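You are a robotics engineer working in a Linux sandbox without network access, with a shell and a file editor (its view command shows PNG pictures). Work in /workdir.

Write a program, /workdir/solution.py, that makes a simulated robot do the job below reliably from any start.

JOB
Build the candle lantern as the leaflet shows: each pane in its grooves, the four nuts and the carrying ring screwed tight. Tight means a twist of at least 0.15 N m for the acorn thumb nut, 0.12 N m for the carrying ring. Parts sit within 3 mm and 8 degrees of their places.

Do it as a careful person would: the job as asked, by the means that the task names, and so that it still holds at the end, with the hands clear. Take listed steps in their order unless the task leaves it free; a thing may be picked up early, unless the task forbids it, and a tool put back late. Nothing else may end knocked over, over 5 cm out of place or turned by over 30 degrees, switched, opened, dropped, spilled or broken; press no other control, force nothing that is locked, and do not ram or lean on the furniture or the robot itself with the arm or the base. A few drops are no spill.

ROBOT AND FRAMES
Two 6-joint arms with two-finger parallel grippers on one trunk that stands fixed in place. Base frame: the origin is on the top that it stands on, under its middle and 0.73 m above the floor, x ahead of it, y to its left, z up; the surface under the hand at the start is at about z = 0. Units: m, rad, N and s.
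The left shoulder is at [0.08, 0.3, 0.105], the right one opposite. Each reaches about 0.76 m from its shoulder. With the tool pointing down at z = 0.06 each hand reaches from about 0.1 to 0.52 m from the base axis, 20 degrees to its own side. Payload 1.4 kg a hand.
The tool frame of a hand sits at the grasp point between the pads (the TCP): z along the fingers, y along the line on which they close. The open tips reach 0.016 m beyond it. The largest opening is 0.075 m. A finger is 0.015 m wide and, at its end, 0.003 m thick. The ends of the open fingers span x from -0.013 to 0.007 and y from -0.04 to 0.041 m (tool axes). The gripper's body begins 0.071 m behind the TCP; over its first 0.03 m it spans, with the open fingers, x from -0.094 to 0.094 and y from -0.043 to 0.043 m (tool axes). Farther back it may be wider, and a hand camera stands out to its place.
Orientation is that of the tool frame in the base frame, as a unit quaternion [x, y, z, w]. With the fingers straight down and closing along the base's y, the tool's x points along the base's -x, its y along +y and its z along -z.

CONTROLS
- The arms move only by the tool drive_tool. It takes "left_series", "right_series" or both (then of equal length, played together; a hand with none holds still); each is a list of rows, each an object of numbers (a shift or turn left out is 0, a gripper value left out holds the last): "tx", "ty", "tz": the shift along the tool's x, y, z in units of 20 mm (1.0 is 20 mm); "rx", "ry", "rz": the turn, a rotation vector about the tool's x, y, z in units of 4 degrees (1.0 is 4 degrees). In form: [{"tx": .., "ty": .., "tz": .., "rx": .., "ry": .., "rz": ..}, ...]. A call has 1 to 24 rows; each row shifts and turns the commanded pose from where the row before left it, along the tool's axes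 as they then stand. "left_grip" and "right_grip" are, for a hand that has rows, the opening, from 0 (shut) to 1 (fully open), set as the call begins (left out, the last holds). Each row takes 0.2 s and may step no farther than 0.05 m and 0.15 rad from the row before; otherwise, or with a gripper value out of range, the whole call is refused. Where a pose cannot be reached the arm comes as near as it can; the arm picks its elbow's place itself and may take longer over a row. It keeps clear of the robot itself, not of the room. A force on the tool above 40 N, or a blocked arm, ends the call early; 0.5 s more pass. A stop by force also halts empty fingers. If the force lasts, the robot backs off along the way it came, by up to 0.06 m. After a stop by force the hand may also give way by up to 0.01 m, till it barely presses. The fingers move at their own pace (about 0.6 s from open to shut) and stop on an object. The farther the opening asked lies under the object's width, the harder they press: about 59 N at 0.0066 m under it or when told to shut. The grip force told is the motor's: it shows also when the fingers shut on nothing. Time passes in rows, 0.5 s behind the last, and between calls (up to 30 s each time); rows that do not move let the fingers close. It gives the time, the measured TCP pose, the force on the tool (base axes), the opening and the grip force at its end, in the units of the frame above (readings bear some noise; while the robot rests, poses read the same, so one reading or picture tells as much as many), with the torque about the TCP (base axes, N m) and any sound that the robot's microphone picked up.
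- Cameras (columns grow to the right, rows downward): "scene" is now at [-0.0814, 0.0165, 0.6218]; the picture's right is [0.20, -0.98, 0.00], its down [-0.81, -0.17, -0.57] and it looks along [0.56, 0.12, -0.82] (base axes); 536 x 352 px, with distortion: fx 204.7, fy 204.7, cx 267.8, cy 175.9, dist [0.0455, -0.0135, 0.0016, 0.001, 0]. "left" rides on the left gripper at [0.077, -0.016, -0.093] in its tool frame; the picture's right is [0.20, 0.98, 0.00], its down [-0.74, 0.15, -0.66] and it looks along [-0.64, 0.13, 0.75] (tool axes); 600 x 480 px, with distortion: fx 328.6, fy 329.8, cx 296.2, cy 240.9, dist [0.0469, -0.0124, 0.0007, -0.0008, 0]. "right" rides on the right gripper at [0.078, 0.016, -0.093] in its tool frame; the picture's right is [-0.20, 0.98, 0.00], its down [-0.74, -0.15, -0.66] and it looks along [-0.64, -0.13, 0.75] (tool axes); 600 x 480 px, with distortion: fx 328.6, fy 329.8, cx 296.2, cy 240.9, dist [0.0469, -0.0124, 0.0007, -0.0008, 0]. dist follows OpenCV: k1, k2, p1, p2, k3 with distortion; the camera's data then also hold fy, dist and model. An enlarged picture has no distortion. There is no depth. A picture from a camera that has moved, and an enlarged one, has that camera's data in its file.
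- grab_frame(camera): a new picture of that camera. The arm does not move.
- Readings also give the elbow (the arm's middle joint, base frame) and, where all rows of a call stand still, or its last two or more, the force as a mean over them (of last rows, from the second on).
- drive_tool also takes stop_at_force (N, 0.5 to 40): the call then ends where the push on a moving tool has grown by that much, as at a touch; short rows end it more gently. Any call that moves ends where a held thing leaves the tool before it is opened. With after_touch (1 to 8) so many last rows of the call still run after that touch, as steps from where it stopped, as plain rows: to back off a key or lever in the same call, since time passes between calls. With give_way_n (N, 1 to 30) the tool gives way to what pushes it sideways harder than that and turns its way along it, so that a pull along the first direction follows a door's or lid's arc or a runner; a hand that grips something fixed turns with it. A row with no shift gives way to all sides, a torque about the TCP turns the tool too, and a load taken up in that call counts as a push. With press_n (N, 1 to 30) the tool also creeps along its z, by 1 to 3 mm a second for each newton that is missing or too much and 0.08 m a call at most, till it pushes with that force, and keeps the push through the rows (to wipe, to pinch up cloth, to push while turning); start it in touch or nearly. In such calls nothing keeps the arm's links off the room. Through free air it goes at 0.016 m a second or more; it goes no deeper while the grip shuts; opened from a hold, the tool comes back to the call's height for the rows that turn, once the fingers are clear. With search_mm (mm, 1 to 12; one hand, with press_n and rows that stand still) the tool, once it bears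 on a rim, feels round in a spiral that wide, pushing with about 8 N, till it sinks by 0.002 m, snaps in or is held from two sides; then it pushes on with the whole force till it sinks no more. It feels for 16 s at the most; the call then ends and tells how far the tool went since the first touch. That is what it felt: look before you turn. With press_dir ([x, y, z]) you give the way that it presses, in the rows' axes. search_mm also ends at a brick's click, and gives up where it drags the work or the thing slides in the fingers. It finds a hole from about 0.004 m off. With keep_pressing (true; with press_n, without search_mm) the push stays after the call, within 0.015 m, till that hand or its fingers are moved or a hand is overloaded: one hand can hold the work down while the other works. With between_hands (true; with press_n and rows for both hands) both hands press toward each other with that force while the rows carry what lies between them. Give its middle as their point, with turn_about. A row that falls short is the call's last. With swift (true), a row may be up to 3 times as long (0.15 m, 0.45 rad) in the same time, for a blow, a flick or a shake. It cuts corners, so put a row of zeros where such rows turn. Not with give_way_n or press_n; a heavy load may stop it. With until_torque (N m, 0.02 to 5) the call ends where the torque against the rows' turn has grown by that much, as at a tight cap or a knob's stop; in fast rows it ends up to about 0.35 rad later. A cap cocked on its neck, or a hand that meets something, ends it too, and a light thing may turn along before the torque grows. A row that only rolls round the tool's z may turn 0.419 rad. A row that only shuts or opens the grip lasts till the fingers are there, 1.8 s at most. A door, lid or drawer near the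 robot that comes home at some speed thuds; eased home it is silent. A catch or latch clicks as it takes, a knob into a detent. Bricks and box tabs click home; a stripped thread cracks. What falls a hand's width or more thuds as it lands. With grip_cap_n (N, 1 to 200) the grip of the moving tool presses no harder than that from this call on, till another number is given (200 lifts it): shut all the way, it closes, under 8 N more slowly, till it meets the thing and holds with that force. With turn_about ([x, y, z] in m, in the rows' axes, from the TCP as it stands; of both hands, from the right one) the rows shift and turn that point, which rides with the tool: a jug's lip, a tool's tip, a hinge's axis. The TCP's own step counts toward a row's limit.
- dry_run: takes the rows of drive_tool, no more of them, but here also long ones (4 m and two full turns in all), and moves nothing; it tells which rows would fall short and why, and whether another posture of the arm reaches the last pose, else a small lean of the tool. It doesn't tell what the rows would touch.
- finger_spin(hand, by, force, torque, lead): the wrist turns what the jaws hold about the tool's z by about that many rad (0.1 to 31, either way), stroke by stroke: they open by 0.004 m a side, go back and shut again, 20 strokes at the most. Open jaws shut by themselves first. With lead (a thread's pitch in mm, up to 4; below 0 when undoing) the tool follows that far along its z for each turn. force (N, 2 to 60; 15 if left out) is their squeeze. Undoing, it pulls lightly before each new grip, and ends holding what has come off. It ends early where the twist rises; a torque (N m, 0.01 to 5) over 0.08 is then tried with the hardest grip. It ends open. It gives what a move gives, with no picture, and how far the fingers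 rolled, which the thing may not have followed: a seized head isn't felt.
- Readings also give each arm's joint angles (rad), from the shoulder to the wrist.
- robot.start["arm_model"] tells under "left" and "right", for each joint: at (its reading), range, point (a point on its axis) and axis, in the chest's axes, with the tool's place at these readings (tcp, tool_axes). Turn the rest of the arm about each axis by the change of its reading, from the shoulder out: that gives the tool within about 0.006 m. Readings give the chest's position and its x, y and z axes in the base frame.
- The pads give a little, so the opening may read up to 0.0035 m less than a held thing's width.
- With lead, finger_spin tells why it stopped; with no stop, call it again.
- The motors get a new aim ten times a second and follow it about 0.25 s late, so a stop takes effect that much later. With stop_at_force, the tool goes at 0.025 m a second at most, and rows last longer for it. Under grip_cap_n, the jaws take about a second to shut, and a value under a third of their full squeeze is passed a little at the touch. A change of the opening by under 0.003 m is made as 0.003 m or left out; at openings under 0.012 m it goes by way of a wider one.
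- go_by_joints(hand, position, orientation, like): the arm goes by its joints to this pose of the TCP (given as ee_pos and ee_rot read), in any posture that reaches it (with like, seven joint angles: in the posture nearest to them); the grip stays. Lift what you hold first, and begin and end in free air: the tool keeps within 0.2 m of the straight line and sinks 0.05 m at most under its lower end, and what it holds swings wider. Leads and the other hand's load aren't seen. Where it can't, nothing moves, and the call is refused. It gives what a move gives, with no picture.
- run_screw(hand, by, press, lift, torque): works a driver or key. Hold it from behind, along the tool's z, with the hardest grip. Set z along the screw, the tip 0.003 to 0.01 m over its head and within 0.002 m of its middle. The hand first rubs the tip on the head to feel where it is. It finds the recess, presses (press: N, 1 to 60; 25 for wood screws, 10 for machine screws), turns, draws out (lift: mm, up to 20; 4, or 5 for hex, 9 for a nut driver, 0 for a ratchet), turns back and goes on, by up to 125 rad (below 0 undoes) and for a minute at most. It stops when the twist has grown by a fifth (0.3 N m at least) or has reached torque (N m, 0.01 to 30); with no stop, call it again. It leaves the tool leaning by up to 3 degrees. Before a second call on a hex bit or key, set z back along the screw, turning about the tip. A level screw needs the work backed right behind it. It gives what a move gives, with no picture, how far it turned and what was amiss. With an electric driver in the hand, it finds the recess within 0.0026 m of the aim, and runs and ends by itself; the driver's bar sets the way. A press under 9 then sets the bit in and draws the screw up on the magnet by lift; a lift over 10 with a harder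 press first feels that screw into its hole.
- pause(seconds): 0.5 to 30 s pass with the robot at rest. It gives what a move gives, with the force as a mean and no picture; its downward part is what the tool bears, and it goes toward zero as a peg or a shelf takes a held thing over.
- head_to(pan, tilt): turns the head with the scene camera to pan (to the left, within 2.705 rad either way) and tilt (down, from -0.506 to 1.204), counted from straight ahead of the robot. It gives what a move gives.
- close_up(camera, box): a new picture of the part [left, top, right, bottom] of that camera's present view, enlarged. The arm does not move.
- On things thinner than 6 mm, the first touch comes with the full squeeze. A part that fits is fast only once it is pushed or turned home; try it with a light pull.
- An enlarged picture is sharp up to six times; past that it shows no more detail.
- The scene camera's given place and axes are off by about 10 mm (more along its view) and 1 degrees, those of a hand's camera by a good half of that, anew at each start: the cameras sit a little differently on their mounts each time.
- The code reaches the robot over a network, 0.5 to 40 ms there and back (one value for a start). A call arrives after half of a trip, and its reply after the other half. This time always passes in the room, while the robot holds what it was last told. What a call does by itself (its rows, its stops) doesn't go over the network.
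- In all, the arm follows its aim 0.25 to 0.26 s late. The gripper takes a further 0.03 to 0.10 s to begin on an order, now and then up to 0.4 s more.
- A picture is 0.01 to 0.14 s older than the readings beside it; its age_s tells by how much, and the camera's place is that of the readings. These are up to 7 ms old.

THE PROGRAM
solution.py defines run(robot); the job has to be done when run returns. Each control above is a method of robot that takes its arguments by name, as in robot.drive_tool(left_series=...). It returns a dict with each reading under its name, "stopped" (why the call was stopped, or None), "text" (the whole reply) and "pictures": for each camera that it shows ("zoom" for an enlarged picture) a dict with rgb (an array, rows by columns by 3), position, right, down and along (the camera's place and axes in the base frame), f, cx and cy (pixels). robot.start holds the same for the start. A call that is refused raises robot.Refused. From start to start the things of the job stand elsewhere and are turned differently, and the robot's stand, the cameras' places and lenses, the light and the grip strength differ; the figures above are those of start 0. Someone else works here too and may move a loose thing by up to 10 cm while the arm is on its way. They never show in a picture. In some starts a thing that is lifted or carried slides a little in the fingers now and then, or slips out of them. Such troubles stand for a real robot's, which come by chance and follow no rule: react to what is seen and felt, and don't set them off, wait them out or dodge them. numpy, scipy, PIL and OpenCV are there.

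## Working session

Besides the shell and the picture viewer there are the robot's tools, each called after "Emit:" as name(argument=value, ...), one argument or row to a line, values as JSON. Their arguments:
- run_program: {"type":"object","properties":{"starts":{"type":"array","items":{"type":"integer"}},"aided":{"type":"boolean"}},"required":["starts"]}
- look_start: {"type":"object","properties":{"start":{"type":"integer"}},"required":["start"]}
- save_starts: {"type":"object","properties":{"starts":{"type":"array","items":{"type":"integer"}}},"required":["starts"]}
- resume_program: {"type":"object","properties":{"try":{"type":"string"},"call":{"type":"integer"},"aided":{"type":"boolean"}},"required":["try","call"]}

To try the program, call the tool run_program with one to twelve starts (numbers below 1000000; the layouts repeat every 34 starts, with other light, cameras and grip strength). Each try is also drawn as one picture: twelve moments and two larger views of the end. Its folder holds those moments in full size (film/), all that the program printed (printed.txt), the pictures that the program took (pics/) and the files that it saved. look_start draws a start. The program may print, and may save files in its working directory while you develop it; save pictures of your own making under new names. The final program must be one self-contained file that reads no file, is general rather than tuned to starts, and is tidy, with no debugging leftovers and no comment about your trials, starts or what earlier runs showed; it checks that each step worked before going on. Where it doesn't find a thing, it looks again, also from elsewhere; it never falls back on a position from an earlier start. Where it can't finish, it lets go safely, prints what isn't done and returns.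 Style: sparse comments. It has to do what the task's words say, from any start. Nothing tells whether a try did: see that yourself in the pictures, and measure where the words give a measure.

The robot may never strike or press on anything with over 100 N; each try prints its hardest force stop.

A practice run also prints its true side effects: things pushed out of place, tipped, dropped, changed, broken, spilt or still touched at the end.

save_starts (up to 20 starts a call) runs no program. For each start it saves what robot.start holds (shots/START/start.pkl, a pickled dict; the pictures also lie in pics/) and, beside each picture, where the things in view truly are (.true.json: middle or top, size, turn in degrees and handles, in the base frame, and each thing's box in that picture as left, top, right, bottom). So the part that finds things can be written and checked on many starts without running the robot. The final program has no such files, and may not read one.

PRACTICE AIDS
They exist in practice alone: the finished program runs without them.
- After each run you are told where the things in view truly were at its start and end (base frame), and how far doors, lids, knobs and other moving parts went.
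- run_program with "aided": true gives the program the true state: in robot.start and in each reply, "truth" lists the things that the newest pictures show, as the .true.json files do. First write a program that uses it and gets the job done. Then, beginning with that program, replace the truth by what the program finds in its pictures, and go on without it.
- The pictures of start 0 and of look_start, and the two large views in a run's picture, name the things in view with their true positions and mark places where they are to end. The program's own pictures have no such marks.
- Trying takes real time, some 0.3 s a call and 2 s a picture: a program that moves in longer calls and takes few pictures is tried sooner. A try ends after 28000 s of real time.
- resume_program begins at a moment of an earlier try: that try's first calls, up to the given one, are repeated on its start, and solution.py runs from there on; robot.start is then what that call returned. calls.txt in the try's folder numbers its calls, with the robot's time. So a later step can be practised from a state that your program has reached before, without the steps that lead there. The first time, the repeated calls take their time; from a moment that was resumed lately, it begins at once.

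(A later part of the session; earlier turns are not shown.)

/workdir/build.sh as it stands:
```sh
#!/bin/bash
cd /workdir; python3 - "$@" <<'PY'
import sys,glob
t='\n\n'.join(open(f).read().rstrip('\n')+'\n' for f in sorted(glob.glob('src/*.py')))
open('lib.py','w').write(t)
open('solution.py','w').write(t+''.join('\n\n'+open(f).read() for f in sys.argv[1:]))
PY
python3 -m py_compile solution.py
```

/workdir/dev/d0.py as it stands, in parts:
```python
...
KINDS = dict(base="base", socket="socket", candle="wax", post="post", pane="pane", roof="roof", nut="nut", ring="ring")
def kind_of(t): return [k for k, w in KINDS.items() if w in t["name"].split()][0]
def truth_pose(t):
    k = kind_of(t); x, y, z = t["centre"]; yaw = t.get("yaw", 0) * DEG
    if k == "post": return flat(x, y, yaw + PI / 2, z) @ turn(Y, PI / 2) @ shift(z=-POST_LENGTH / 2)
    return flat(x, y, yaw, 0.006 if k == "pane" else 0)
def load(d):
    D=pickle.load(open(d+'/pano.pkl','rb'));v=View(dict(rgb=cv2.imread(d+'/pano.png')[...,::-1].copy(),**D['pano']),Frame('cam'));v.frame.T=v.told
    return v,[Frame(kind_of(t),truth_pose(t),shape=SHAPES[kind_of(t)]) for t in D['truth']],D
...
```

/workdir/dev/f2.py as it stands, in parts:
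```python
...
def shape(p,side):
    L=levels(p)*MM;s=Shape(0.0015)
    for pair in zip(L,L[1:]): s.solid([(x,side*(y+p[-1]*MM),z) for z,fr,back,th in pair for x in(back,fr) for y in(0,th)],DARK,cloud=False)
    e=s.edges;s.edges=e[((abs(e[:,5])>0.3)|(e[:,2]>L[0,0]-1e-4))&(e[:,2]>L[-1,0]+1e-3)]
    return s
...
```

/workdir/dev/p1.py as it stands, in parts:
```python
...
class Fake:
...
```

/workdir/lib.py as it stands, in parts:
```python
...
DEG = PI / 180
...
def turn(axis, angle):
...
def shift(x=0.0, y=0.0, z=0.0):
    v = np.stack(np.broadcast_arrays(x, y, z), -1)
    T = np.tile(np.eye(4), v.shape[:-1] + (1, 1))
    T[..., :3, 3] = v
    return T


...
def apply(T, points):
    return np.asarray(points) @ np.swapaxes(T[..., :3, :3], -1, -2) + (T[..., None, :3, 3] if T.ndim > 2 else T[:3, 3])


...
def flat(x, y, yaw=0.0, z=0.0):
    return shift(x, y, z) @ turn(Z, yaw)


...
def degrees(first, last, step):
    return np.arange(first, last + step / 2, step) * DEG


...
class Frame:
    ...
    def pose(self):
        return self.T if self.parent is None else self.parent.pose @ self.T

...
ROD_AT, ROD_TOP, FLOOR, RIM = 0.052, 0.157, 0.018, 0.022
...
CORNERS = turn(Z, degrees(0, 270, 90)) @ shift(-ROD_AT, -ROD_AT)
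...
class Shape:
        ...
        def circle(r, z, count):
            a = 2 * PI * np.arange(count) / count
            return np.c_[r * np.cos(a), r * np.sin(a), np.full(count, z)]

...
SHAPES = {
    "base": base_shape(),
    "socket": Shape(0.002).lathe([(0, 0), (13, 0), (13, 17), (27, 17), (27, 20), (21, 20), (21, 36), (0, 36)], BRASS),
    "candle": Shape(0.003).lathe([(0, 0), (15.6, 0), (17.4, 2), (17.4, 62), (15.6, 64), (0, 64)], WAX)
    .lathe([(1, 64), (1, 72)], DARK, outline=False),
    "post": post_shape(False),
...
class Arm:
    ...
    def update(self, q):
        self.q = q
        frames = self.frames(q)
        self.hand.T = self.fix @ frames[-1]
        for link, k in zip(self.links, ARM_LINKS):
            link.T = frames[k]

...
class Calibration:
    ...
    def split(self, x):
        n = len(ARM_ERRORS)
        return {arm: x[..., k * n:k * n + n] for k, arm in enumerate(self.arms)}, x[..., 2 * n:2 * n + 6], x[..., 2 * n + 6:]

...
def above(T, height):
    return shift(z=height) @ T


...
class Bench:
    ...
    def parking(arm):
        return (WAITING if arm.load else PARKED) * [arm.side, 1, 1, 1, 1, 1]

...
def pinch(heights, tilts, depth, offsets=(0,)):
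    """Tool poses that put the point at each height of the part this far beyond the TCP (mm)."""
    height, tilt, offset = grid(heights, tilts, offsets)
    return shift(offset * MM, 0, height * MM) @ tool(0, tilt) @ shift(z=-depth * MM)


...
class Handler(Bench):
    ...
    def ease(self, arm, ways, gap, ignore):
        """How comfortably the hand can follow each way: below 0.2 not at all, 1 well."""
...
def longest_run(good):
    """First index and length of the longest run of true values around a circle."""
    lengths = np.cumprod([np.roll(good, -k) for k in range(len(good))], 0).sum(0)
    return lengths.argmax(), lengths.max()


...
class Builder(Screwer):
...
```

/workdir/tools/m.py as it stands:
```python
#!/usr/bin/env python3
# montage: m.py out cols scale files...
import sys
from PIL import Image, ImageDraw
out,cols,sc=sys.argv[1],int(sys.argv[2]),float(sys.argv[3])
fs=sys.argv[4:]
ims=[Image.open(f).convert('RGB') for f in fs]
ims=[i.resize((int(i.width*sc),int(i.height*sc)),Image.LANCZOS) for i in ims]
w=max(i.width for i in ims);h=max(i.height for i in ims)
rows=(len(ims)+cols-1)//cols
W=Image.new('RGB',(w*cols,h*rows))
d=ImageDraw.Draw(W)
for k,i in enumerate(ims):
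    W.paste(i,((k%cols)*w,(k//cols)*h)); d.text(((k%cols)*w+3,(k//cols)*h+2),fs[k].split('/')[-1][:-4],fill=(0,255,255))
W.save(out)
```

```bash
cd /workdir && cat dev/log.py dev/r3.py dev/r5.py tools/l.sh; cat dev/p2.py dev/p3.py dev/p4.py dev/p5.py; ls tools
```

```text
import pickle, time, sys
np.set_printoptions(precision=2, suppress=True, linewidth=220)
np.set_printoptions(legacy='1.25')
QUIET = ["settle", "guess", "sight", "mount", "parked", "pano"]; T0 = time.time(); NLOG = [0]; ROBOT = [None]; BAD = [2]
def say(*a, **k):
    with open("log.txt", "a") as f: print(*a, file=f)
def mmdeg(x): return np.r_[x[:3] * 1000, x[3:] / DEG]
def overlay(fit, view):
    im = (255 * (view.rgb / 255) ** 0.7).astype(np.uint8)
    for t in fit.traces:
        if t.view is view:
            for p, a, f in zip(t.uv, t.agreement(), t.faint): cv2.circle(im, tuple(np.round(p * 4).astype(int)), 3, (0, 255, 255 * int(f)) if a else (255, 0, 255 * int(f)), -1, cv2.LINE_AA, 2)
    return im
def log(*a, fit=None, views=None, keep=True, done=None):
    if done: checkpoint(done, a[1])
    if a[0] == 'TROUBLE':
        print(*a, ROBOT[0].n); BAD[0] -= 1
        if BAD[0] < 0: say(*a); raise SystemError('too many')
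    NLOG[0] += 1
    if a[0] not in QUIET or (fit is not None and keep): say(f"[{NLOG[0]} c{ROBOT[0].n if ROBOT[0] else 0} {time.time() - T0:.0f}s cpu{time.process_time():.0f}]", *[round(float(x), 3) if isinstance(x, (float, np.floating)) else x for x in a], flush=True)
    if fit is not None and keep:
        views = views or list(dict.fromkeys(t.view for t in fit.traces))
        if views:
            ims = [overlay(fit, v) for v in views]; h = max(i.shape[0] for i in ims)
            cv2.imwrite(f"L{NLOG[0]:04d}_{a[0].replace(' ', '_')}.jpg", np.hstack([np.pad(i, ((0, h - i.shape[0]), (0, 0), (0, 0))) for i in ims])[..., ::-1])
class Spy:
    def __init__(s, robot): s.r = robot; s.n = 0; s.start = robot.start; s.Refused = robot.Refused; s.truth = robot.start.get("truth") or []; s.last = robot.start; ROBOT[0] = s
    def __getattr__(s, k):
        if k.startswith("__"): raise AttributeError(k)
        def call(**kw):
            r = getattr(s.r, k)(**kw); s.n += 1; s.last = r
            if r.get("truth") and r.get("pictures"): s.truth = r["truth"]
            if r.get("stopped") or "reach" in r["text"] or "sound" in r["text"].lower(): say("   !!", s.n, k, r.get("stopped"), [l for l in r["text"].split("\n") if "reach" in l or "sound" in l.lower()], flush=True)
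            return r
        return call
KINDS = dict(base="base", socket="socket", candle="wax", post="post", pane="pane", roof="roof", nut="nut", ring="ring")
def kind_of(t): return [k for k, w in KINDS.items() if w in t["name"].split()][0]
def truth_pose(t):
    k = kind_of(t); x, y, z = t["centre"]; yaw = t.get("yaw", 0) * DEG
    if k == "post": return flat(x, y, yaw + PI / 2, z) @ turn(Y, PI / 2) @ shift(z=-POST_LENGTH / 2)
    return flat(x, y, yaw, 0.006 if k == "pane" else 0)
class _P(pickle.Pickler):
    def persistent_id(s, o):
        if isinstance(o, Spy): return ("robot",)
        if isinstance(o, type) and globals().get(o.__name__) is o and o.__module__ == Frame.__module__: return ("cls", o.__name__)
        if isinstance(o, Shape):
            for n, v in globals().items():
                if v is o: return ("g", n)
                if isinstance(v, dict) and n.isupper():
                    for k, w in v.items():
                        if w is o: return ("d", n, k)
class _U(pickle.Unpickler):
    def persistent_load(s, p): return ROBOT[0] if p[0] == "robot" else globals()[p[1]] if p[0] != "d" else globals()[p[1]][p[2]]
def checkpoint(b, name):
    with open(f"ck_{ROBOT[0].n}.pkl", "wb") as f: _P(f).dump(b)
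    print(name, ROBOT[0].n, end="; ", flush=True)
def restore(run, call):
    ROBOT[0].n = call
    with open(f"/workdir/runs/{run}/ck_{call}.pkl", "rb") as f: return _U(f).load()
def guarded(f):
    def run(robot):
        import traceback
        try: f(Spy(robot))
        except Exception: print(''.join(l for l in traceback.format_exc().splitlines(True) if l.strip() and l.strip()[0] not in '~^')[-350:])
    return run
View.__getstate__ = lambda s: {k: v for k, v in s.__dict__.items() if k != "tones"}
DUMP = [False]; _fit_init = Fit.__init__
def _dumping(s, views, groups, free, others=(), *a, **kw):
    if DUMP[0] and views[0].size[0] <= 600:
        with open(f"F{NLOG[0] + 1:04d}.pkl", "wb") as f: _P(f).dump((views, groups, free, list(others)))
    _fit_init(s, views, groups, free, others, *a, **kw)
Fit.__init__ = _dumping
def load_fit(path):
    with open(path, "rb") as f: return _U(f).load()
@guarded
def run(robot):
    DUMP[0] = False
    b = Builder(robot); b.prepare()
    log("calibrated", b.misses, b.base.T[:2, 3], yaw_of(b.base.T) / DEG)
    checkpoint(b, "prepared"); DUMP[0] = True
    for name in SEATS: b.build(name)
def nut_truth(robot, b, seat):
    b.head.take(); p = (b.base.pose @ seat)[:2, 3]
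    return [(t["centre"], t["yaw"]) for t in robot.truth if ("nut" in t["name"] and norm(np.array(t["centre"][:2]) - p) < 0.03) or "base" in t["name"]]
@guarded
def run(robot):
    DUMP[0] = False
    b = restore("036_start10", 728); seat = pickle.load(open("/workdir/runs/036_start10/seat.pkl", "rb"))
    part = b.seated("nut")[0]; height = 0.0055
    part.T = above(seat, height)
    arm, stroke = b.best_stroke(part, seat, 0.006)
    ways = arm.joints(above(part.pose @ stroke, 0.03)); k = slack(arm.side, ways).argmax()
    b.reach(arm, above(part.pose @ stroke[k], 0.03), 0.032)
    b.locate(arm, part, 3); arm.settle(above(part.pose @ stroke[k], 0.025), 0.001); b.locate(arm, part, 1)
    arm.settle(part.pose @ stroke[k], 0.001)
    arm.follow(part.pose @ stroke[k::-1], 0.8)
    last, still = None, 0
    for n in range(30):
        force = (15, 15, 15, 25, 40, 59)[still]
        arm.grip(0, force)
        t0, g = arm.torque, (arm.gap * 1000, arm.squeeze)
        stopped = arm.follow(part.pose @ stroke, 1.0 if still < 2 else 0.3, until_torque=(0.1, 0.1, 0.3, 0.3, 0.4, 0.6)[still])
        done = wrap(yaw_of(inv(part.pose) @ arm.hand.pose @ inv(stroke[0])))
        truth = nut_truth(robot, b, seat)
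        log("s", n, force, np.array(g), round(done / DEG), t0[2], arm.torque[2], arm.force, (apply(inv(part.pose) @ arm.hand.pose, apply(inv(stroke[0]), [0, 0, 0.013])) * 1000), stopped and stopped[:90], truth)
        if last is not None and abs(wrap((truth[-1][1] - last) * DEG)) < 0.5 or still: still += 1
        last = truth[-1][1]
        arm.grip(0.032)
        if still == 2: checkpoint(b, "down")
        if still == 6: break
        part.T = above(seat, np.clip(truth[-1][0][2] - 0.1605, 0, 0.006))
        k = min(len(stroke) - 1, max(0, int(-done / 6 / DEG)))
        arm.follow(part.pose @ stroke[k::-1], 1.0)
#!/bin/bash
# l.sh [run-prefix] : compact log
d=$(ls -d /workdir/runs/${1:-}* | tail -1); sed -E 's/ +/ /g; s/\[ /[/g; s/ \]/]/g; s/ [0-9]+s cpu[0-9]+\]/]/; s/(-?)0\.([ \]])/0\2/g' $d/log.txt
from p1 import *
b=Builder(Fake(10))
for a in b.arms:a.update(b.parking(a));a.aim=a.q
b.base=Frame('base',shape=SHAPES['base'])
F=lambda n,T:Frame(n,T,b.base,SHAPES[n])
core=[b.base,F('socket',shift(z=FLOOR)),F('candle',shift(z=FLOOR+.02))]
posts=[F('post',above(c,FLOOR)) for c in CORNERS];panes=[F('pane',above(c,FLOOR)) for c in SIDES];roof=F('roof',shift(z=.143))
nuts=[F('nut',above(c,.146)) for c in CORNERS]
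def free(ways,things,gap,m=.005):
    P=np.vstack([apply(f.pose,f.shape.cloud) for f in things]);T=ways.reshape(-1,4,4)
    r=[HANDS[1].nearest(T,P)-.002,HANDS[-1].nearest(T,P)-.002,apply(T,HANDS[1].corners)[...,2].min(1)-.002]+[FINGERS[s].nearest(shift(z=.008)@T@shift(y=s*gap/2),P) for s in(1,-1)]
    return ways[np.min(r,0).reshape(len(ways),-1).min(1)>m]
tilt2=lambda T:round(float(np.arccos(-T[2,2])/DEG))
def strokes(seat,grips,span,hs,step=15):
    st=degrees(0,345,step);A=turn(Z,st[:,None]+np.linspace(0,span*DEG,5))
    W=above(seat,np.array(hs))[None,None,:,None]@A[:,None,None]@grips[None,:,None,None]
    return W.reshape(-1,len(hs)*5,4,4)
ops={};Q=turn(Z,degrees(0,270,90))
for k in range(4):
    oth=lambda L:[p for i,p in enumerate(L) if i!=k]
    h,t=grid([85,100,113],degrees(20,65,5))
    ops['post%d'%k]=free(stacked((posts[k].T@Q)[:,None]@pinch(h,t,2),.147,.05).reshape(-1,4,4,4),core+oth(posts),.030)
    h,t,al=grid([98,110],degrees(25,60,5),[0,15])
    ops['pane%d'%k]=free(stacked((panes[k].T@TWO_WAYS)[:,None]@pinch(h,t,2,al),.131,.04).reshape(-1,5,4,4),core+posts+oth(panes),.010,.004)
    ops['nut%d'%k]=free(strokes(nuts[k].T,pinch(14,degrees(10,60,10),6),75,[0,.016]),[roof]+oth(nuts),.032)
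ops['ring']=free(strokes(shift(z=.204),pinch(7,degrees(35,70,5),10),60,[0,.016]),[roof]+nuts,.036,.002)
ops['roof']=free(stacked((roof.T@ROUND)[:,None]@pinch(59.5,degrees(15,50,5),0),.025,.03).reshape(-1,2,4,4),core+posts,.05)
print(sorted(set(tilt2(w[0]) for w in ops['ring'])),sorted(set(tilt2(w[0]) for w in ops['pane0'])))
print({k:len(v) for k,v in ops.items()})
xs=np.arange(.14,.41,.03);ys=np.arange(-.18,.13,.03);yaws=degrees(0,80,10)
R={}
for n,W in ops.items():
    R[n]=np.zeros((2,len(xs),len(ys),len(yaws)))
    for i,x in enumerate(xs):
        for j,y in enumerate(ys):
            for a,side in enumerate((1,-1)):
                q=joints_for(side,flat(x,y,yaws)[:,None,None]@W);sl=slack(side,q).min(-1);sl[abs(np.diff(q,axis=-2)).max((-1,-2))>1.5]=-1
                R[n][a,i,j]=sl.max(1) if len(W) else -1
pickle.dump((xs,ys,yaws,R),open('/tmp/maps.pkl','wb'))
import pickle,numpy as np
xs,ys,yaws,R=pickle.load(open('/tmp/maps.pkl','rb'))
g=lambda n,a:np.min([ (R[k].max(0) if a is None else R[k][a]) for k in R if k.startswith(n)],0)
M={'postR':g('post',1),'post':g('post',None),'paneR':g('pane',1),'pane':g('pane',None),'nut':g('nut',None),'nutR':g('nut',1),'ring':g('ring',None),'roof':g('roof',None)}
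M['all']=np.min([M[k] for k in('post','pane','nut','ring')],0)
c=lambda v:'.' if v<.05 else str(min(9,int(v*20)))
for n,m in M.items():
    print(n,' '*3,' '.join('%-9.2f'%y for y in ys))
    for i,x in enumerate(xs):
        if n in('all',) or (i%2==0 and i): print('  x %.2f '%x,' '.join(''.join(c(v) for v in m[i,j]) for j in range(len(ys))))
from p1 import *
def fetch(b,part,seats,top):
    hold=HOLDS[part.name]
    firsts=b.choices(part,part.pose@hold.symmetry);lasts=b.choices(part,b.base.pose@seats,top)
    ease,first,last,k=common_grip(firsts,lasts);possible=min(max(c.ease.max() for c in cs) for cs in(firsts,lasts));ms=[]
    if ease<.5*min(possible,1):
        plan=b.passes(part,firsts,lasts)
        if plan[0]>max(ease,0):ease,first,k,ms,last=plan
    if ms:k=ms[-1][-1]
    part.attach(b.base);part.put(last.poses[k] if ease>.2 else b.base.pose@seats[0])
    return f"{first.arm.name[0]}{'>'*len(ms)}{ease:.1f}"+('' if ease>.3 else f'!({possible:.1f})')
if __name__=='__main__':
  for d in PANOS[int(sys.argv[1])::2]:
    b=world(d);o=[];t0=time.process_time()
    x,y=b.base.T[:2,3];b.base.T=flat(np.clip(x,.22,.28),np.clip(y,-.05,.05),yaw_of(b.base.T));b.things=[t for t in b.things if t is b.base or t.name in('post','pane','rack','leaflet')]
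    b.things+=[Frame('candle',shift(z=.038),b.base,SHAPES['candle'])]
    for name,places,top in(('post',CORNERS,.15),('pane',np.r_[SIDES,SIDES@TWO_WAYS[1]],.135)):
        for part in b.loose(name):o.append(fetch(b,part,b.open_seats(name,above(np.array(places),FLOOR)),top))
    print(d[-7:],' '.join(o),'%.1fs'%(time.process_time()-t0),flush=True)
from p1 import *
b=Builder(Fake(10))
for a in b.arms:a.update(b.parking(a));a.aim=a.q
b.base=Frame('base',shape=SHAPES['base'])
F=lambda n,T:Frame(n,T,b.base,SHAPES[n])
core=[b.base,F('socket',shift(z=FLOOR)),F('candle',shift(z=FLOOR+.02))]
posts=[F('post',above(c,FLOOR)) for c in CORNERS];panes=[F('pane',above(c,FLOOR)) for c in SIDES]
for yaw in(0,20,45):
  b.base.T=flat(.255,0,yaw*DEG)
  for L,top in((posts,.15),(panes,.135)):
    b.things=core+posts+(panes if L is panes else []);o=[]
    for p in L:
        h=HOLDS[p.name];cs=b.choices(p,p.pose@(TWO_WAYS if L is panes else STILL),top)
        for c in cs:
            k=c.ease.argmax();g=h.grips[k];W=stacked(c.poses[k]@g,top,.025);q=c.arm.joints(W)
            o.append('%s %.2f t%d sl%.2f rm%.0f'%(c.arm.name[0],c.ease[k],np.arctan2(-g[2,0],-g[2,2])/DEG,slack(c.arm.side,q).min(),1000*c.arm.clearance(q,b.obstacles(c.arm,[p],False),h.gap,headroom=.008).min()) if c.ease[k]>0 else '-')
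    print(yaw,p.name,' | '.join(o))
l.sh
m.py
```

```bash
cd /workdir && cat dev/p1.py; ls start0/pics shots/0; cat runs/033_start10/printed.txt; python3 tools/m.py /tmp/a.png 2 1 runs/033_start10/film.png 2>/dev/null; ls runs/033_start10 | head -5; ls runs/033_start10/film
```

```text
from d0 import *
import lib,time,sys
lib.log=lambda *a,**k:0
class Fake:
    def __init__(s,n): s.start=pickle.load(open(f'/workdir/shots/{n}/start.pkl','rb'))
def world(d):
    v,th,D=load(d);b=Builder(Fake(d.split('start')[-1]))
    for a in b.arms:a.update(b.parking(a));a.aim=a.q
    b.base=[t for t in th if t.name=='base'][0];F=Finder(v,[])
    for t in th:
        if t.name=='post':t.T=t.T
    th=[t for t in th if t.name not in('ring','pane')];F.known+=th
    b.things=th+F.find_leaflet()+F.find_rack(SLOTS)+F.find('ring',1)
    return b
def tilt(T): return round(float(np.arctan2(T[0,2],-T[2,2])/DEG))
if __name__=='__main__':
  for d in PANOS:
    b=world(d);o=[];t0=time.process_time()
    for n,seats,top in(('socket',above(ROUND,FLOOR),.154),('candle',above(ROUND,FLOOR+.02),.134),('roof',above(ROUND[::6],.143),.03)):
        p=b.loose(n)[0];s,arm,g,w,t=b.plan(p,p.pose,b.base.pose@seats,top);o.append(f'{n} {s:.2f} {arm and arm.name[0]} {tilt(g) if arm else 0}')
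    for p in b.loose('post'):
        s,arm,g,w,t=b.plan(p,p.pose,np.vstack([b.base.pose@above(c,FLOOR)@ROUND for c in CORNERS[:1]]),.153);o.append(f'post {s:.2f} {arm and arm.name[0]} {tilt(g) if arm else 0}')
    print(d[-7:],' | '.join(o),'%.1fs'%(time.process_time()-t0))
shots/0:
pics
start.pkl

start0/pics:
000_left.json
000_left.png
000_right.json
000_right.png
000_scene.json
000_scene.png
prepared 59; socket 85; candle 114; TROUBLE the post does not sit well 198
post 234; post 290; post 346; post 410; pane 445; pane 502; pane 564; pane 643; roof 681; F0079.pkl
F0081.pkl
F0088.pkl
F0091.pkl
F0094.pkl
00_0s.png
01_28s.png
02_68s.png
03_109s.png
04_160s.png
05_226s.png
06_276s.png
07_395s.png
08_545s.png
09_674s.png
10_790s.png
11_893s.png
```

View /workdir/runs/033_start10/film.png

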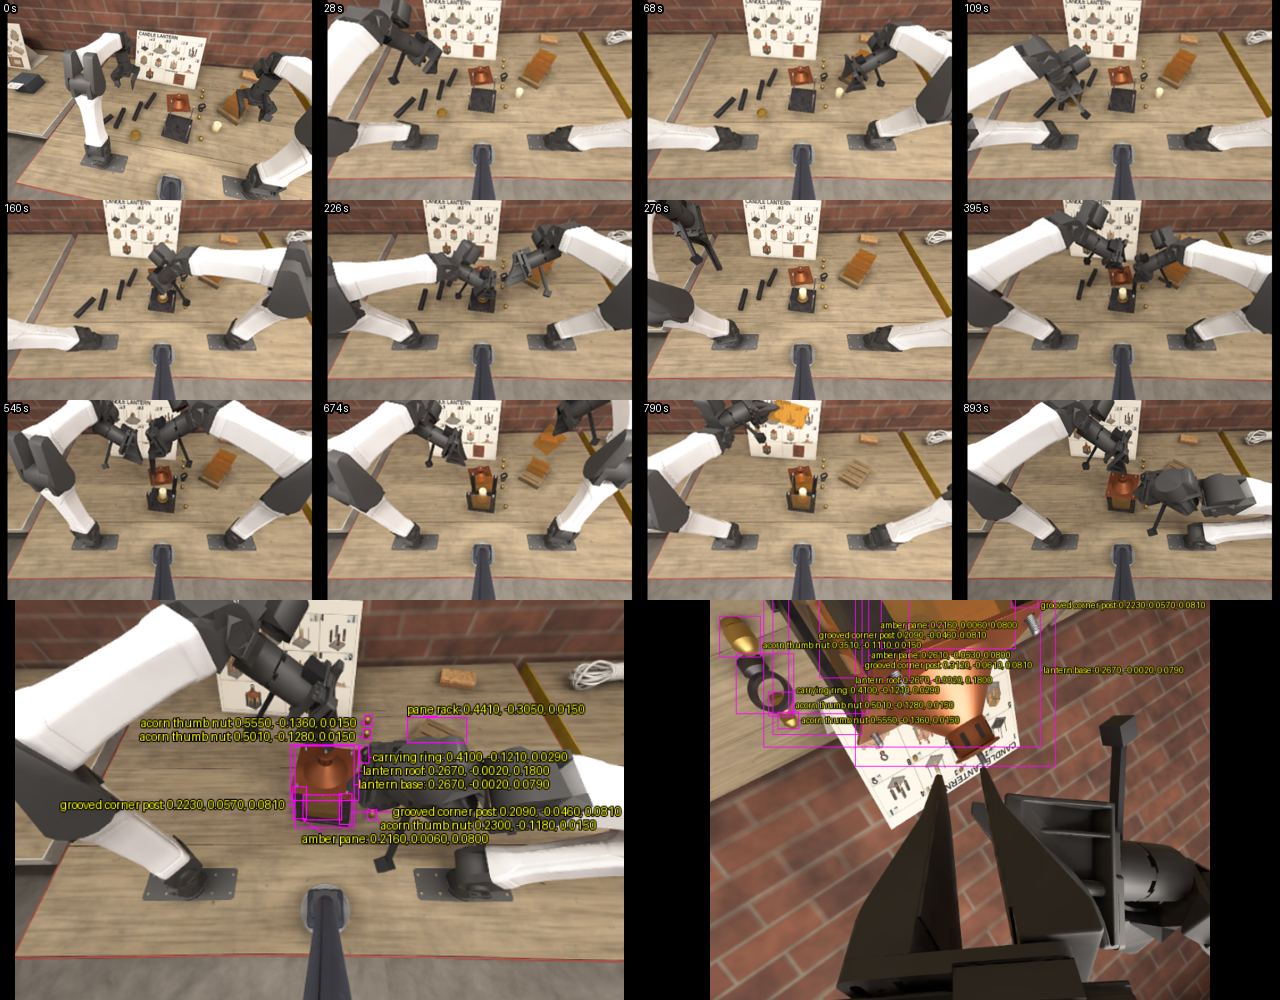

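```bash
cd /workdir && tools/l.sh 036 | cut -c1-330 | tail -50; echo; tools/l.sh 037 | cut -c1-330 | tail -42
```

```text
[1 c681] plan nut 0.291 right [0.19, 0.46, 0.62, 0.54]
[2 c685] locate nut 0.788 [0.27 0.36 -0. 0. 0. 4.48] [0.03 -0.25 -0.2 0.27 -0.05 0.07]
[5 c688] locate nut 0.723 [0.04 -0.44 -0. -0.03 0. -4.12] [-0.49 0.29 -0.6 -0.27 -0.04 0.15]
[11 c694] at grip [2.93 -1.22 -0.99 0.43 0.74 -0.11]
[12 c695] gripped nut 21.3 16.4
[14 c699] inspect nut [0.8, 0.0, 0.84, 0.87] 0.528 [0.39 0.09 -1.03 0.59 -2.19 -0.53] [0.81 -2.54 -0.3 -0.2 -0.76 0.48] [0.95 0.58 -0.02 0.02 0.09 0.18]
[15 c702] inspect nut [0.8, 0.0, 0.84, 0.77, 0.86, 0.73] 0.164 [0.35 0.02 -1.25 0.43 -0.82 -0.35] [0.24 -2.87 -0.58 -0.13 -0.05 0.22] [1.56 0.23 -0.02 0.04 0.17 0.35]
[16 c702] miss [-4.63 -2.9 0.35 -0.42 -0.57 -0.53] [-2.7 -2.8 -3.1]
[20 c708] inspect nut [0.86, 0.0, 0.8, 0.82, 0.88, 0.76] 0.156 [0.12 -0.08 -0.08 -0.08 0.79 0.1] [0.06 -0.08 0.6 -0.05 -0.26 0.01] [-0.17 -0.25 -0.05 -0.09 0.1 0.12]
[21 c708] miss [-0.4 0.13 -2.28 0.34 0.44 0.04] [4.2 2.5 1.6]
[22 c709] miss [-0.22 0.66 -1.65 -0.11 0.19 0.07] [4.6 2.2 1.5]
[23 c710] truth 11 {'centre': [0.326, 0.043, 0.17], 'yaw': 75.0, 'tilt': 1}
[24 c711] miss [-0.19 0.04 -1.96 -0.18 0.33 0.04] [1.9 1.2 -1.5]
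[25 c712] truth 8 {'centre': [0.326, 0.043, 0.167], 'yaw': 75.0, 'tilt': 0}
[26 c713] miss [0.1 0.24 0.45 -0.3 0.13 -0.17] [4.5 2.2 4.9]
[27 c714] truth 5 {'centre': [0.326, 0.043, 0.167], 'yaw': 75.0, 'tilt': 0}
[28 c715] miss [-0.02 -0.16 2.02 -0.37 0.06 -0.2] [-1. 0.6 3.1]
[29 c716] truth 3 {'centre': [0.326, 0.043, 0.167], 'yaw': 75.0, 'tilt': 0}
[30 c719] inspect nut [0.86, 0.0, 0.85, 0.82, 0.88, 0.78] 0.275 [0.11 -0.04 0.39 -0.27 -1.01 0.24] [0.17 -0.18 -0.92 -0.16 -0.1 0.18] [-0.11 0.09 -0.04 -0.06 0.04 -0.09]
[31 c719] miss [-0.22 -0.41 5.39 0.27 -1.1 -0.16] [-1. 0.6 3.1]
[32 c722] turned [-0.7 -3.8 -1.5] [-0.01 0. 0.03] {'centre': [0.326, 0.043, 0.166], 'yaw': -14.0, 'tilt': 0}
[33 c722] miss [0.83 -1.5 5.51 -0.12 -0.64 0.22] [-0.7 -3.8 -1.5]
[34 c725] free {'centre': [0.326, 0.043, 0.166], 'yaw': -14.0, 'tilt': 0}
[35 c728] sits nut 0.915 [-0.36 -0.88 5.08 -0.64 -0.33 -89.98]
[36 c728] stroke left 0 0
[37 c728] stroke left 5 0
[38 c728] stroke left 10 0
[39 c728] stroke left 15 0
[40 c728] stroke left 20 54
[41 c728] stroke left 25 96
[42 c728] stroke left 30 108
[43 c728] stroke left 35 84
[44 c728] stroke left 40 78
[45 c728] stroke left 45 84
[46 c728] stroke left 50 84
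[47 c728] stroke right 0 0
[48 c728] stroke right 5 0
[49 c728] stroke right 10 0
[50 c728] stroke right 15 0
[51 c728] stroke right 20 0
[52 c728] stroke right 25 72
[53 c728] stroke right 30 102
[54 c728] stroke right 35 78
[55 c728] stroke right 40 54
[56 c728] stroke right 45 18
[57 c728] stroke right 50 18

[8 c728] stroke left 35 96
[9 c728] stroke left 40 96
[10 c728] stroke left 45 90
[11 c728] stroke left 50 90
[12 c728] stroke right 0 0
[13 c728] stroke right 5 0
[14 c728] stroke right 10 0
[15 c728] stroke right 15 12
[16 c728] stroke right 20 96
[17 c728] stroke right 25 120
[18 c728] stroke right 30 126
[19 c728] stroke right 35 126
[20 c728] stroke right 40 54
[21 c728] stroke right 45 24
[22 c728] stroke right 50 24
[23 c732] locate nut 0.783 [-0.1 0.81 0.01 0. -0. -4.79] [1.23 0.39 2.8 -0.08 -0.1 -0.12]
[25 c734] locate nut 0.708 [0.02 0.6 0.01 -0.01 -0.02 -0.27] [-0.07 0.28 0.42 0.05 -0.03 -0.03]
[27 c739] s 0 15 [21.3 15.8] -132 -0.01 0.04 [-5.1 1.5 -4.2] [-0.09 -0.55 11.48] None [([0.268, -0.001, 0.079], -8.0), ([0.326, 0.043, 0.166], -146.0)]
[28 c744] s 1 15 [21.3 13.6] -132 0.01 0.05 [-1.3 -0.5 0.1] [-1.32 1.21 11.92] None [([0.268, -0.001, 0.079], -8.0), ([0.326, 0.043, 0.166], 83.0)]
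[29 c749] s 2 15 [21.3 14.2] -133 0.02 0.06 [-6.7 0.6 -4.2] [-1.55 1.04 11.85] None [([0.268, -0.001, 0.079], -8.0), ([0.326, 0.043, 0.165], -50.0)]
[30 c754] s 3 15 [21.3 15.] -132 0.01 0.06 [-7. 0. -5.1] [-1.05 0.78 11.7] None [([0.268, -0.001, 0.079], -8.0), ([0.326, 0.043, 0.165], 177.0)]
[31 c759] s 4 15 [21.3 14.8] -132 0.06 0.02 [-7.5 3.5 -1.6] [-1.04 1. 11.89] None [([0.268, -0.001, 0.079], -8.0), ([0.326, 0.043, 0.164], 44.0)]
[32 c764] s 5 15 [21.3 15.4] -132 -0.04 0.04 [-5.2 -0.5 -5.8] [-1.71 1.46 12.29] None [([0.268, -0.001, 0.079], -8.0), ([0.326, 0.043, 0.164], -88.0)]
[33 c769] s 6 15 [21.7 13.7] -132 -0.01 0.04 [-6.1 0.5 -6.9] [-1.55 1.06 11.98] None [([0.268, -0.001, 0.079], -8.0), ([0.326, 0.043, 0.164], 139.0)]
[34 c774] s 7 15 [21.7 10.3] -132 0.02 -0.01 [-6. 2.3 -7.5] [-0.77 0.94 11.39] None [([0.268, -0.001, 0.079], -8.0), ([0.326, 0.043, 0.163], 9.0)]
[35 c779] s 8 15 [21.7 9.2] -132 -0.01 0.01 [-4.6 0.4 0.1] [-1.05 0.94 11.81] None [([0.268, -0.001, 0.079], -8.0), ([0.326, 0.043, 0.163], -120.0)]
[36 c784] s 9 15 [21.3 15.2] -132 -0.01 0.06 [-6.9 1.3 0.] [-1.06 0.97 11.99] None [([0.268, -0.001, 0.079], -8.0), ([0.326, 0.043, 0.163], 108.0)]
[37 c789] s 10 15 [21.3 14.5] -132 0.01 0.04 [4.8 -3. 3.6] [-1.04 1.01 12.12] None [([0.268, -0.001, 0.079], -8.0), ([0.326, 0.043, 0.162], -25.0)]
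[38 c794] s 11 15 [21.3 13.1] -132 -0.01 0.1 [-8.9 2.9 -0.4] [-1.76 1.21 12.01] None [([0.268, -0.001, 0.079], -8.0), ([0.326, 0.043, 0.162], -158.0)]
[39 c799] s 12 15 [21.3 13.3] -132 0.02 0.03 [-5. 1.2 -3.2] [-1.32 1.16 12.1] None [([0.268, -0.001, 0.079], -8.0), ([0.326, 0.043, 0.161], 71.0)]
[40 c804] s 13 15 [21.3 13.7] -132 -0.02 0.05 [-5.9 -0.4 -3.4] [-1.13 1.08 12.43] None [([0.268, -0.001, 0.079], -8.0), ([0.326, 0.043, 0.161], -61.0)]
[41 c809] s 14 15 [21.3 14.5] -132 0.0 0.03 [-4.5 1.1 -5.] [-1.26 0.97 11.94] None [([0.268, -0.001, 0.079], -8.0), ([0.326, 0.043, 0.161], 169.0)]
 !! 813 drive_tool stopped in row 15 (left hand): the torque grew by the amount asked; the commanded pose is now the measured one []
[42 c814] s 15 15 [21.3 15.] -101 -0.04 -0.05 [2.1 -0.7 2.8] [-1.65 0.93 11.7] stopped in row 15 (left hand): the torque grew by the amount asked; the commanded pose is [([0.268, -0.001, 0.079], -8.0), ([0.326, 0.043, 0.161], 69.0)]
 !! 818 drive_tool stopped in row 3 (left hand): the torque grew by the amount asked; the commanded pose is now the measured one []
[43 c819] s 16 15 [21.3 14.8] -1 -0.02 -0.14 [-3.1 6.1 -0.3] [0.26 -1.21 13.03] stopped in row 3 (left hand): the torque grew by the amount asked; the commanded pose is n [([0.268, -0.001, 0.079], -8.0), ([0.326, 0.043, 0.16], 67.0)]
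 !! 823 drive_tool stopped in row 3 (left hand): the torque grew by the amount asked; the commanded pose is now the measured one []
[44 c824] s 17 15 [21.3 14.3] -1 -0.01 -0.1 [-2.1 4.4 -0.9] [0.33 -1.57 13.93] stopped in row 3 (left hand): the torque grew by the amount asked; the commanded pose is n [([0.268, -0.001, 0.079], -8.0), ([0.326, 0.043, 0.16], 63.0)]
[45 c831] s 18 15 [21.3 14.2] -132 0.03 0.05 [-4.1 1.2 -3.] [1.12 0.11 12.71] None [([0.268, -0.001, 0.079], -8.0), ([0.326, 0.044, 0.16], 58.0)]
[46 c838] s 19 25 [21. 25.8] -130 0.06 0.27 [-6.1 2.3 -4.7] [1.3 0.55 12.62] None [([0.268, -0.001, 0.079], -8.0), ([0.326, 0.044, 0.16], 46.0)]
[47 c845] s 20 40 [21. 36.6] -130 -0.03 0.27 [-0.2 -1. -1.1] [0.79 0.82 13.12] None [([0.268, -0.001, 0.079], -8.0), ([0.326, 0.044, 0.16], 42.0)]
[48 c852] s 21 59 [21. 53.1] -130 -0.01 0.53 [-6.7 0.5 0.2] [-1.44 1.15 13.] None [([0.268, -0.001, 0.079], -8.0), ([0.326, 0.044, 0.16], 34.0)]
```

```bash
cd /workdir
./build.sh && cat > dev/p6.py <<'E'
from p1 import *
b=Builder(Fake(10))
for a in b.arms:a.update(b.parking(a));a.aim=a.q
b.base=Frame('base',shape=SHAPES['base'])
F=lambda n,T:Frame(n,T,b.base,SHAPES[n])
b.things=[b.base,F('roof',shift(z=.143))]+[F('nut',above(c,.146)) for c in CORNERS]+[F('post',above(c,FLOOR)) for c in CORNERS]
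H=turn(Z,degrees(0,357,3))
for h,d in ((36,8),(48,8),(7,10)):
  print('height',h,'depth',d)
  for x in (.2,.23,.26,.29,.32):
    o=[]
    for y in (0,.03,.06,.09):
        b.base.T=flat(x,y,0.3);best={}
        for arm in b.arms:
            r=[]
            for t in degrees(15,75,5):
                g=H[::-1]@pinch([h],[t],d)[0]
                e=b.ease(arm,above(b.base.pose@shift(z=.204)@g[:,None],np.array([0,.006])),.054,[])
                r.append((longest_run(e>.3)[1]*3,round(t/DEG)))
            best[arm.name[0]]=max(r)
        o.append(' '.join('%s%3d@%d'%(k,*v) for k,v in best.items()))
    print(x,' | '.join(o))
E
python3 dev/p6.py
```

```text
height 36 depth 8
0.2 l126@70 r123@75 | l120@70 r126@75 | l114@65 r129@75 | l108@55 r132@75
0.23 l126@70 r126@75 | l123@75 r129@75 | l117@70 r132@75 | l111@60 r132@75
0.26 l126@75 r129@75 | l126@75 r129@75 | l120@75 r132@75 | l117@65 r135@75
0.29 l129@75 r129@75 | l126@75 r132@75 | l123@75 r132@75 | l120@70 r135@75
0.32 l129@75 r132@75 | l129@75 r132@75 | l129@75 r132@75 | l126@70 r135@75
height 48 depth 8
0.2 l120@75 r123@75 | l117@70 r126@75 | l111@65 r129@75 | l102@60 r132@75
0.23 l123@75 r126@75 | l117@75 r129@75 | l117@70 r129@75 | l108@65 r132@75
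0.26 l126@75 r126@75 | l120@75 r129@75 | l120@75 r132@75 | l114@70 r132@75
0.29 l129@75 r129@75 | l126@75 r132@75 | l123@75 r132@75 | l117@75 r132@75
0.32 l129@75 r132@75 | l129@75 r132@75 | l123@75 r132@75 | l123@75 r135@75
height 7 depth 10
0.2 l129@60 r129@70 | l126@60 r132@70 | l120@60 r135@65 | l114@55 r135@70
0.23 l129@75 r132@65 | l129@65 r132@70 | l123@65 r135@75 | l117@55 r135@75
0.26 l132@75 r129@75 | l129@65 r135@70 | l126@70 r135@70 | l123@60 r135@75
0.29 l132@75 r132@75 | l132@65 r132@75 | l129@70 r135@75 | l126@60 r135@75
0.32 l135@75 r132@75 | l132@70 r132@75 | l129@75 r135@75 | l129@65 r135@75
```

```bash
cd /workdir && cat dev/d0.py && ls shots/3/pics && python3 -c "
import json;d=json.load(open('shots/3/pics/000_scene.true.json'));print(str(d)[:1500])"
```

```text
from util import *
import glob
KINDS = dict(base="base", socket="socket", candle="wax", post="post", pane="pane", roof="roof", nut="nut", ring="ring")
def kind_of(t): return [k for k, w in KINDS.items() if w in t["name"].split()][0]
def truth_pose(t):
    k = kind_of(t); x, y, z = t["centre"]; yaw = t.get("yaw", 0) * DEG
    if k == "post": return flat(x, y, yaw + PI / 2, z) @ turn(Y, PI / 2) @ shift(z=-POST_LENGTH / 2)
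    return flat(x, y, yaw, 0.006 if k == "pane" else 0)
def load(d):
    D=pickle.load(open(d+'/pano.pkl','rb'));v=View(dict(rgb=cv2.imread(d+'/pano.png')[...,::-1].copy(),**D['pano']),Frame('cam'));v.frame.T=v.told
    return v,[Frame(kind_of(t),truth_pose(t),shape=SHAPES[kind_of(t)]) for t in D['truth']],D
PANOS=[f[:-9] for f in sorted(glob.glob('/workdir/runs/01[34]*/pano.pkl'))]
if __name__=='__main__':
    S={}
    for d in PANOS:
        v,th,D=load(d);some=[t for t in th if t.name in('base','post','roof','socket','candle')]
        fit=Fit([v],[some],{v.frame:spread(6,6,12,.8,.8,.8)});print(d[-7:],round(fit.quality(*some),2),fit.x*fit.sigmas*[1e3,1e3,1e3,57,57,57])
        L=np.log(cv2.GaussianBlur(v.rgb.astype(np.float32),(0,0),1)+10)
        x,y=grid(np.arange(0,.55,.01),np.arange(-.5,.5,.01));P=v.sample(v.project(np.c_[x,y,0*x])[None],L)[0];tb=np.median(P,0)
        F=lambda p:np.c_[p.mean(1),p[:,0]-p[:,1],p[:,1]-p[:,2]]
        S.setdefault('table',[]).append(F(P-tb))
        for t in th:
            c=t.shape.cloud;m=c.mean(0)
            if t.name=='base':c=c[c[:,2]<.023];m=c.mean(0)
            S.setdefault(t.name,[]).append(F(v.sample(v.project(apply(t.pose,m+.6*(c-m)))[None],L)[0]-tb))
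    for k,a in S.items(): print(k,*[np.percentile(np.vstack(a)[:,i],[5,25,50,75,95]) for i in range(3)])
000_left.json
000_left.png
000_left.true.json
000_right.json
000_right.png
000_right.true.json
000_scene.json
000_scene.png
000_scene.true.json
{'time_s': 0.0, 'things': [{'name': 'lantern base', 'centre': [0.268, -0.115, 0.079], 'size': [0.132, 0.132, 0.157], 'yaw': 101.0, 'tilt': 0, 'foot_top_z': [0.0, 0.157], 'box': [254, 146, 315, 222]}, {'name': 'candle socket', 'centre': [0.211, 0.083, 0.018], 'size': [0.054, 0.054, 0.036], 'yaw': -75.0, 'tilt': 0, 'foot_top_z': [0.0, 0.036], 'box': [206, 212, 226, 231]}, {'name': 'wax candle', 'centre': [0.526, 0.093, 0.032], 'size': [0.035, 0.035, 0.064], 'yaw': -158.0, 'tilt': 0, 'foot_top_z': [0.0, 0.064], 'box': [203, 127, 216, 147]}, {'name': 'grooved corner post', 'centre': [0.427, 0.089, 0.01], 'size': [0.02, 0.02, 0.125], 'yaw': -114.0, 'tilt': 90, 'foot_top_z': [0.0, 0.02], 'box': [201, 147, 223, 180]}, {'name': 'amber pane', 'centre': [0.361, -0.38, 0.067], 'size': [0.093, 0.003, 0.123], 'yaw': -89.0, 'tilt': 3, 'foot_top_z': [0.006, 0.129], 'box': [343, 135, 384, 161]}, {'name': 'grooved corner post', 'centre': [0.273, 0.212, 0.01], 'size': [0.02, 0.02, 0.125], 'yaw': -100.0, 'tilt': 90, 'foot_top_z': [0.0, 0.02], 'box': [158, 189, 180, 232]}, {'name': 'amber pane', 'centre': [0.408, -0.379, 0.067], 'size': [0.093, 0.003, 0.123], 'yaw': -89.0, 'tilt': 3, 'foot_top_z': [0.006, 0.129], 'box': [339, 123, 376, 151]}, {'name': 'grooved corner post', 'centre': [0.42, 0.209, 0.01], 'size': [0.02, 0.02, 0.125], 'yaw': -111.0, 'tilt': 90, 'foot_top_z': [0.0, 0.02], 'box': [162, 152, 186, 187]}, {'name': 'amber pane', 'centre': [0.445, -0.378, 0.067], 'size': [0.093, 0.003, 0
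```

```bash
cd /workdir && cat > dev/lay.py <<'E'
from d0 import *
import json
def layout(n):
    th={}
    for cam in('scene','left','right'):
        for t in json.load(open(f'/workdir/shots/{n}/pics/000_{cam}.true.json'))['things']:
            th[(t['name'],tuple(t['centre']))]=t
    out=[]
    for t in th.values():
        if 'rack' in t['name']: out.append(Frame('rack',flat(*t['centre'][:2],t['yaw']*DEG),shape=SHAPES['rack']))
        elif any(w in t['name'].split() for w in KINDS.values()): out.append(Frame(kind_of(t),truth_pose(t),shape=SHAPES[kind_of(t)]))
    return out
def draw(things,title='',s=300):
    im=np.full((int(.72*s),int(1.3*s),3),255,np.uint8);px=lambda p:np.int32(np.c_[(.65-p[:,1])*s,(.66-p[:,0])*s])
    cv2.rectangle(im,*map(tuple,px(np.array([[.2,.09],[.29,-.09]])).tolist()),(0,200,0))
    for y in(.3,-.3):cv2.circle(im,tuple(px(np.array([[.06,y]]))[0].tolist()),int(.05*s),(0,0,0))
    col=dict(base=(60,60,60),roof=(40,90,200),post=(120,120,120),pane=(0,160,255),rack=(150,200,220),nut=(0,0,255),ring=(200,0,0),socket=(0,200,200),candle=(200,0,200),leaflet=(200,200,200))
    for t in sorted(things,key=lambda t:t.name=='pane'):cv2.fillConvexPoly(im,cv2.convexHull(px(apply(t.pose,t.shape.corners))),col[t.name])
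    cv2.putText(im,title,(5,20),0,.6,(0,0,0));cv2.rectangle(im,(0,0),im.shape[1::-1],(0,0,0));return im
if __name__=='__main__':
    ims=[draw(layout(n),str(n)) for n in range(20)]
    cv2.imwrite('/tmp/a.png',np.vstack([np.hstack(ims[k:k+4]) for k in range(0,20,4)]))
E
python3 dev/lay.py && echo ok
```

```text
ok
```

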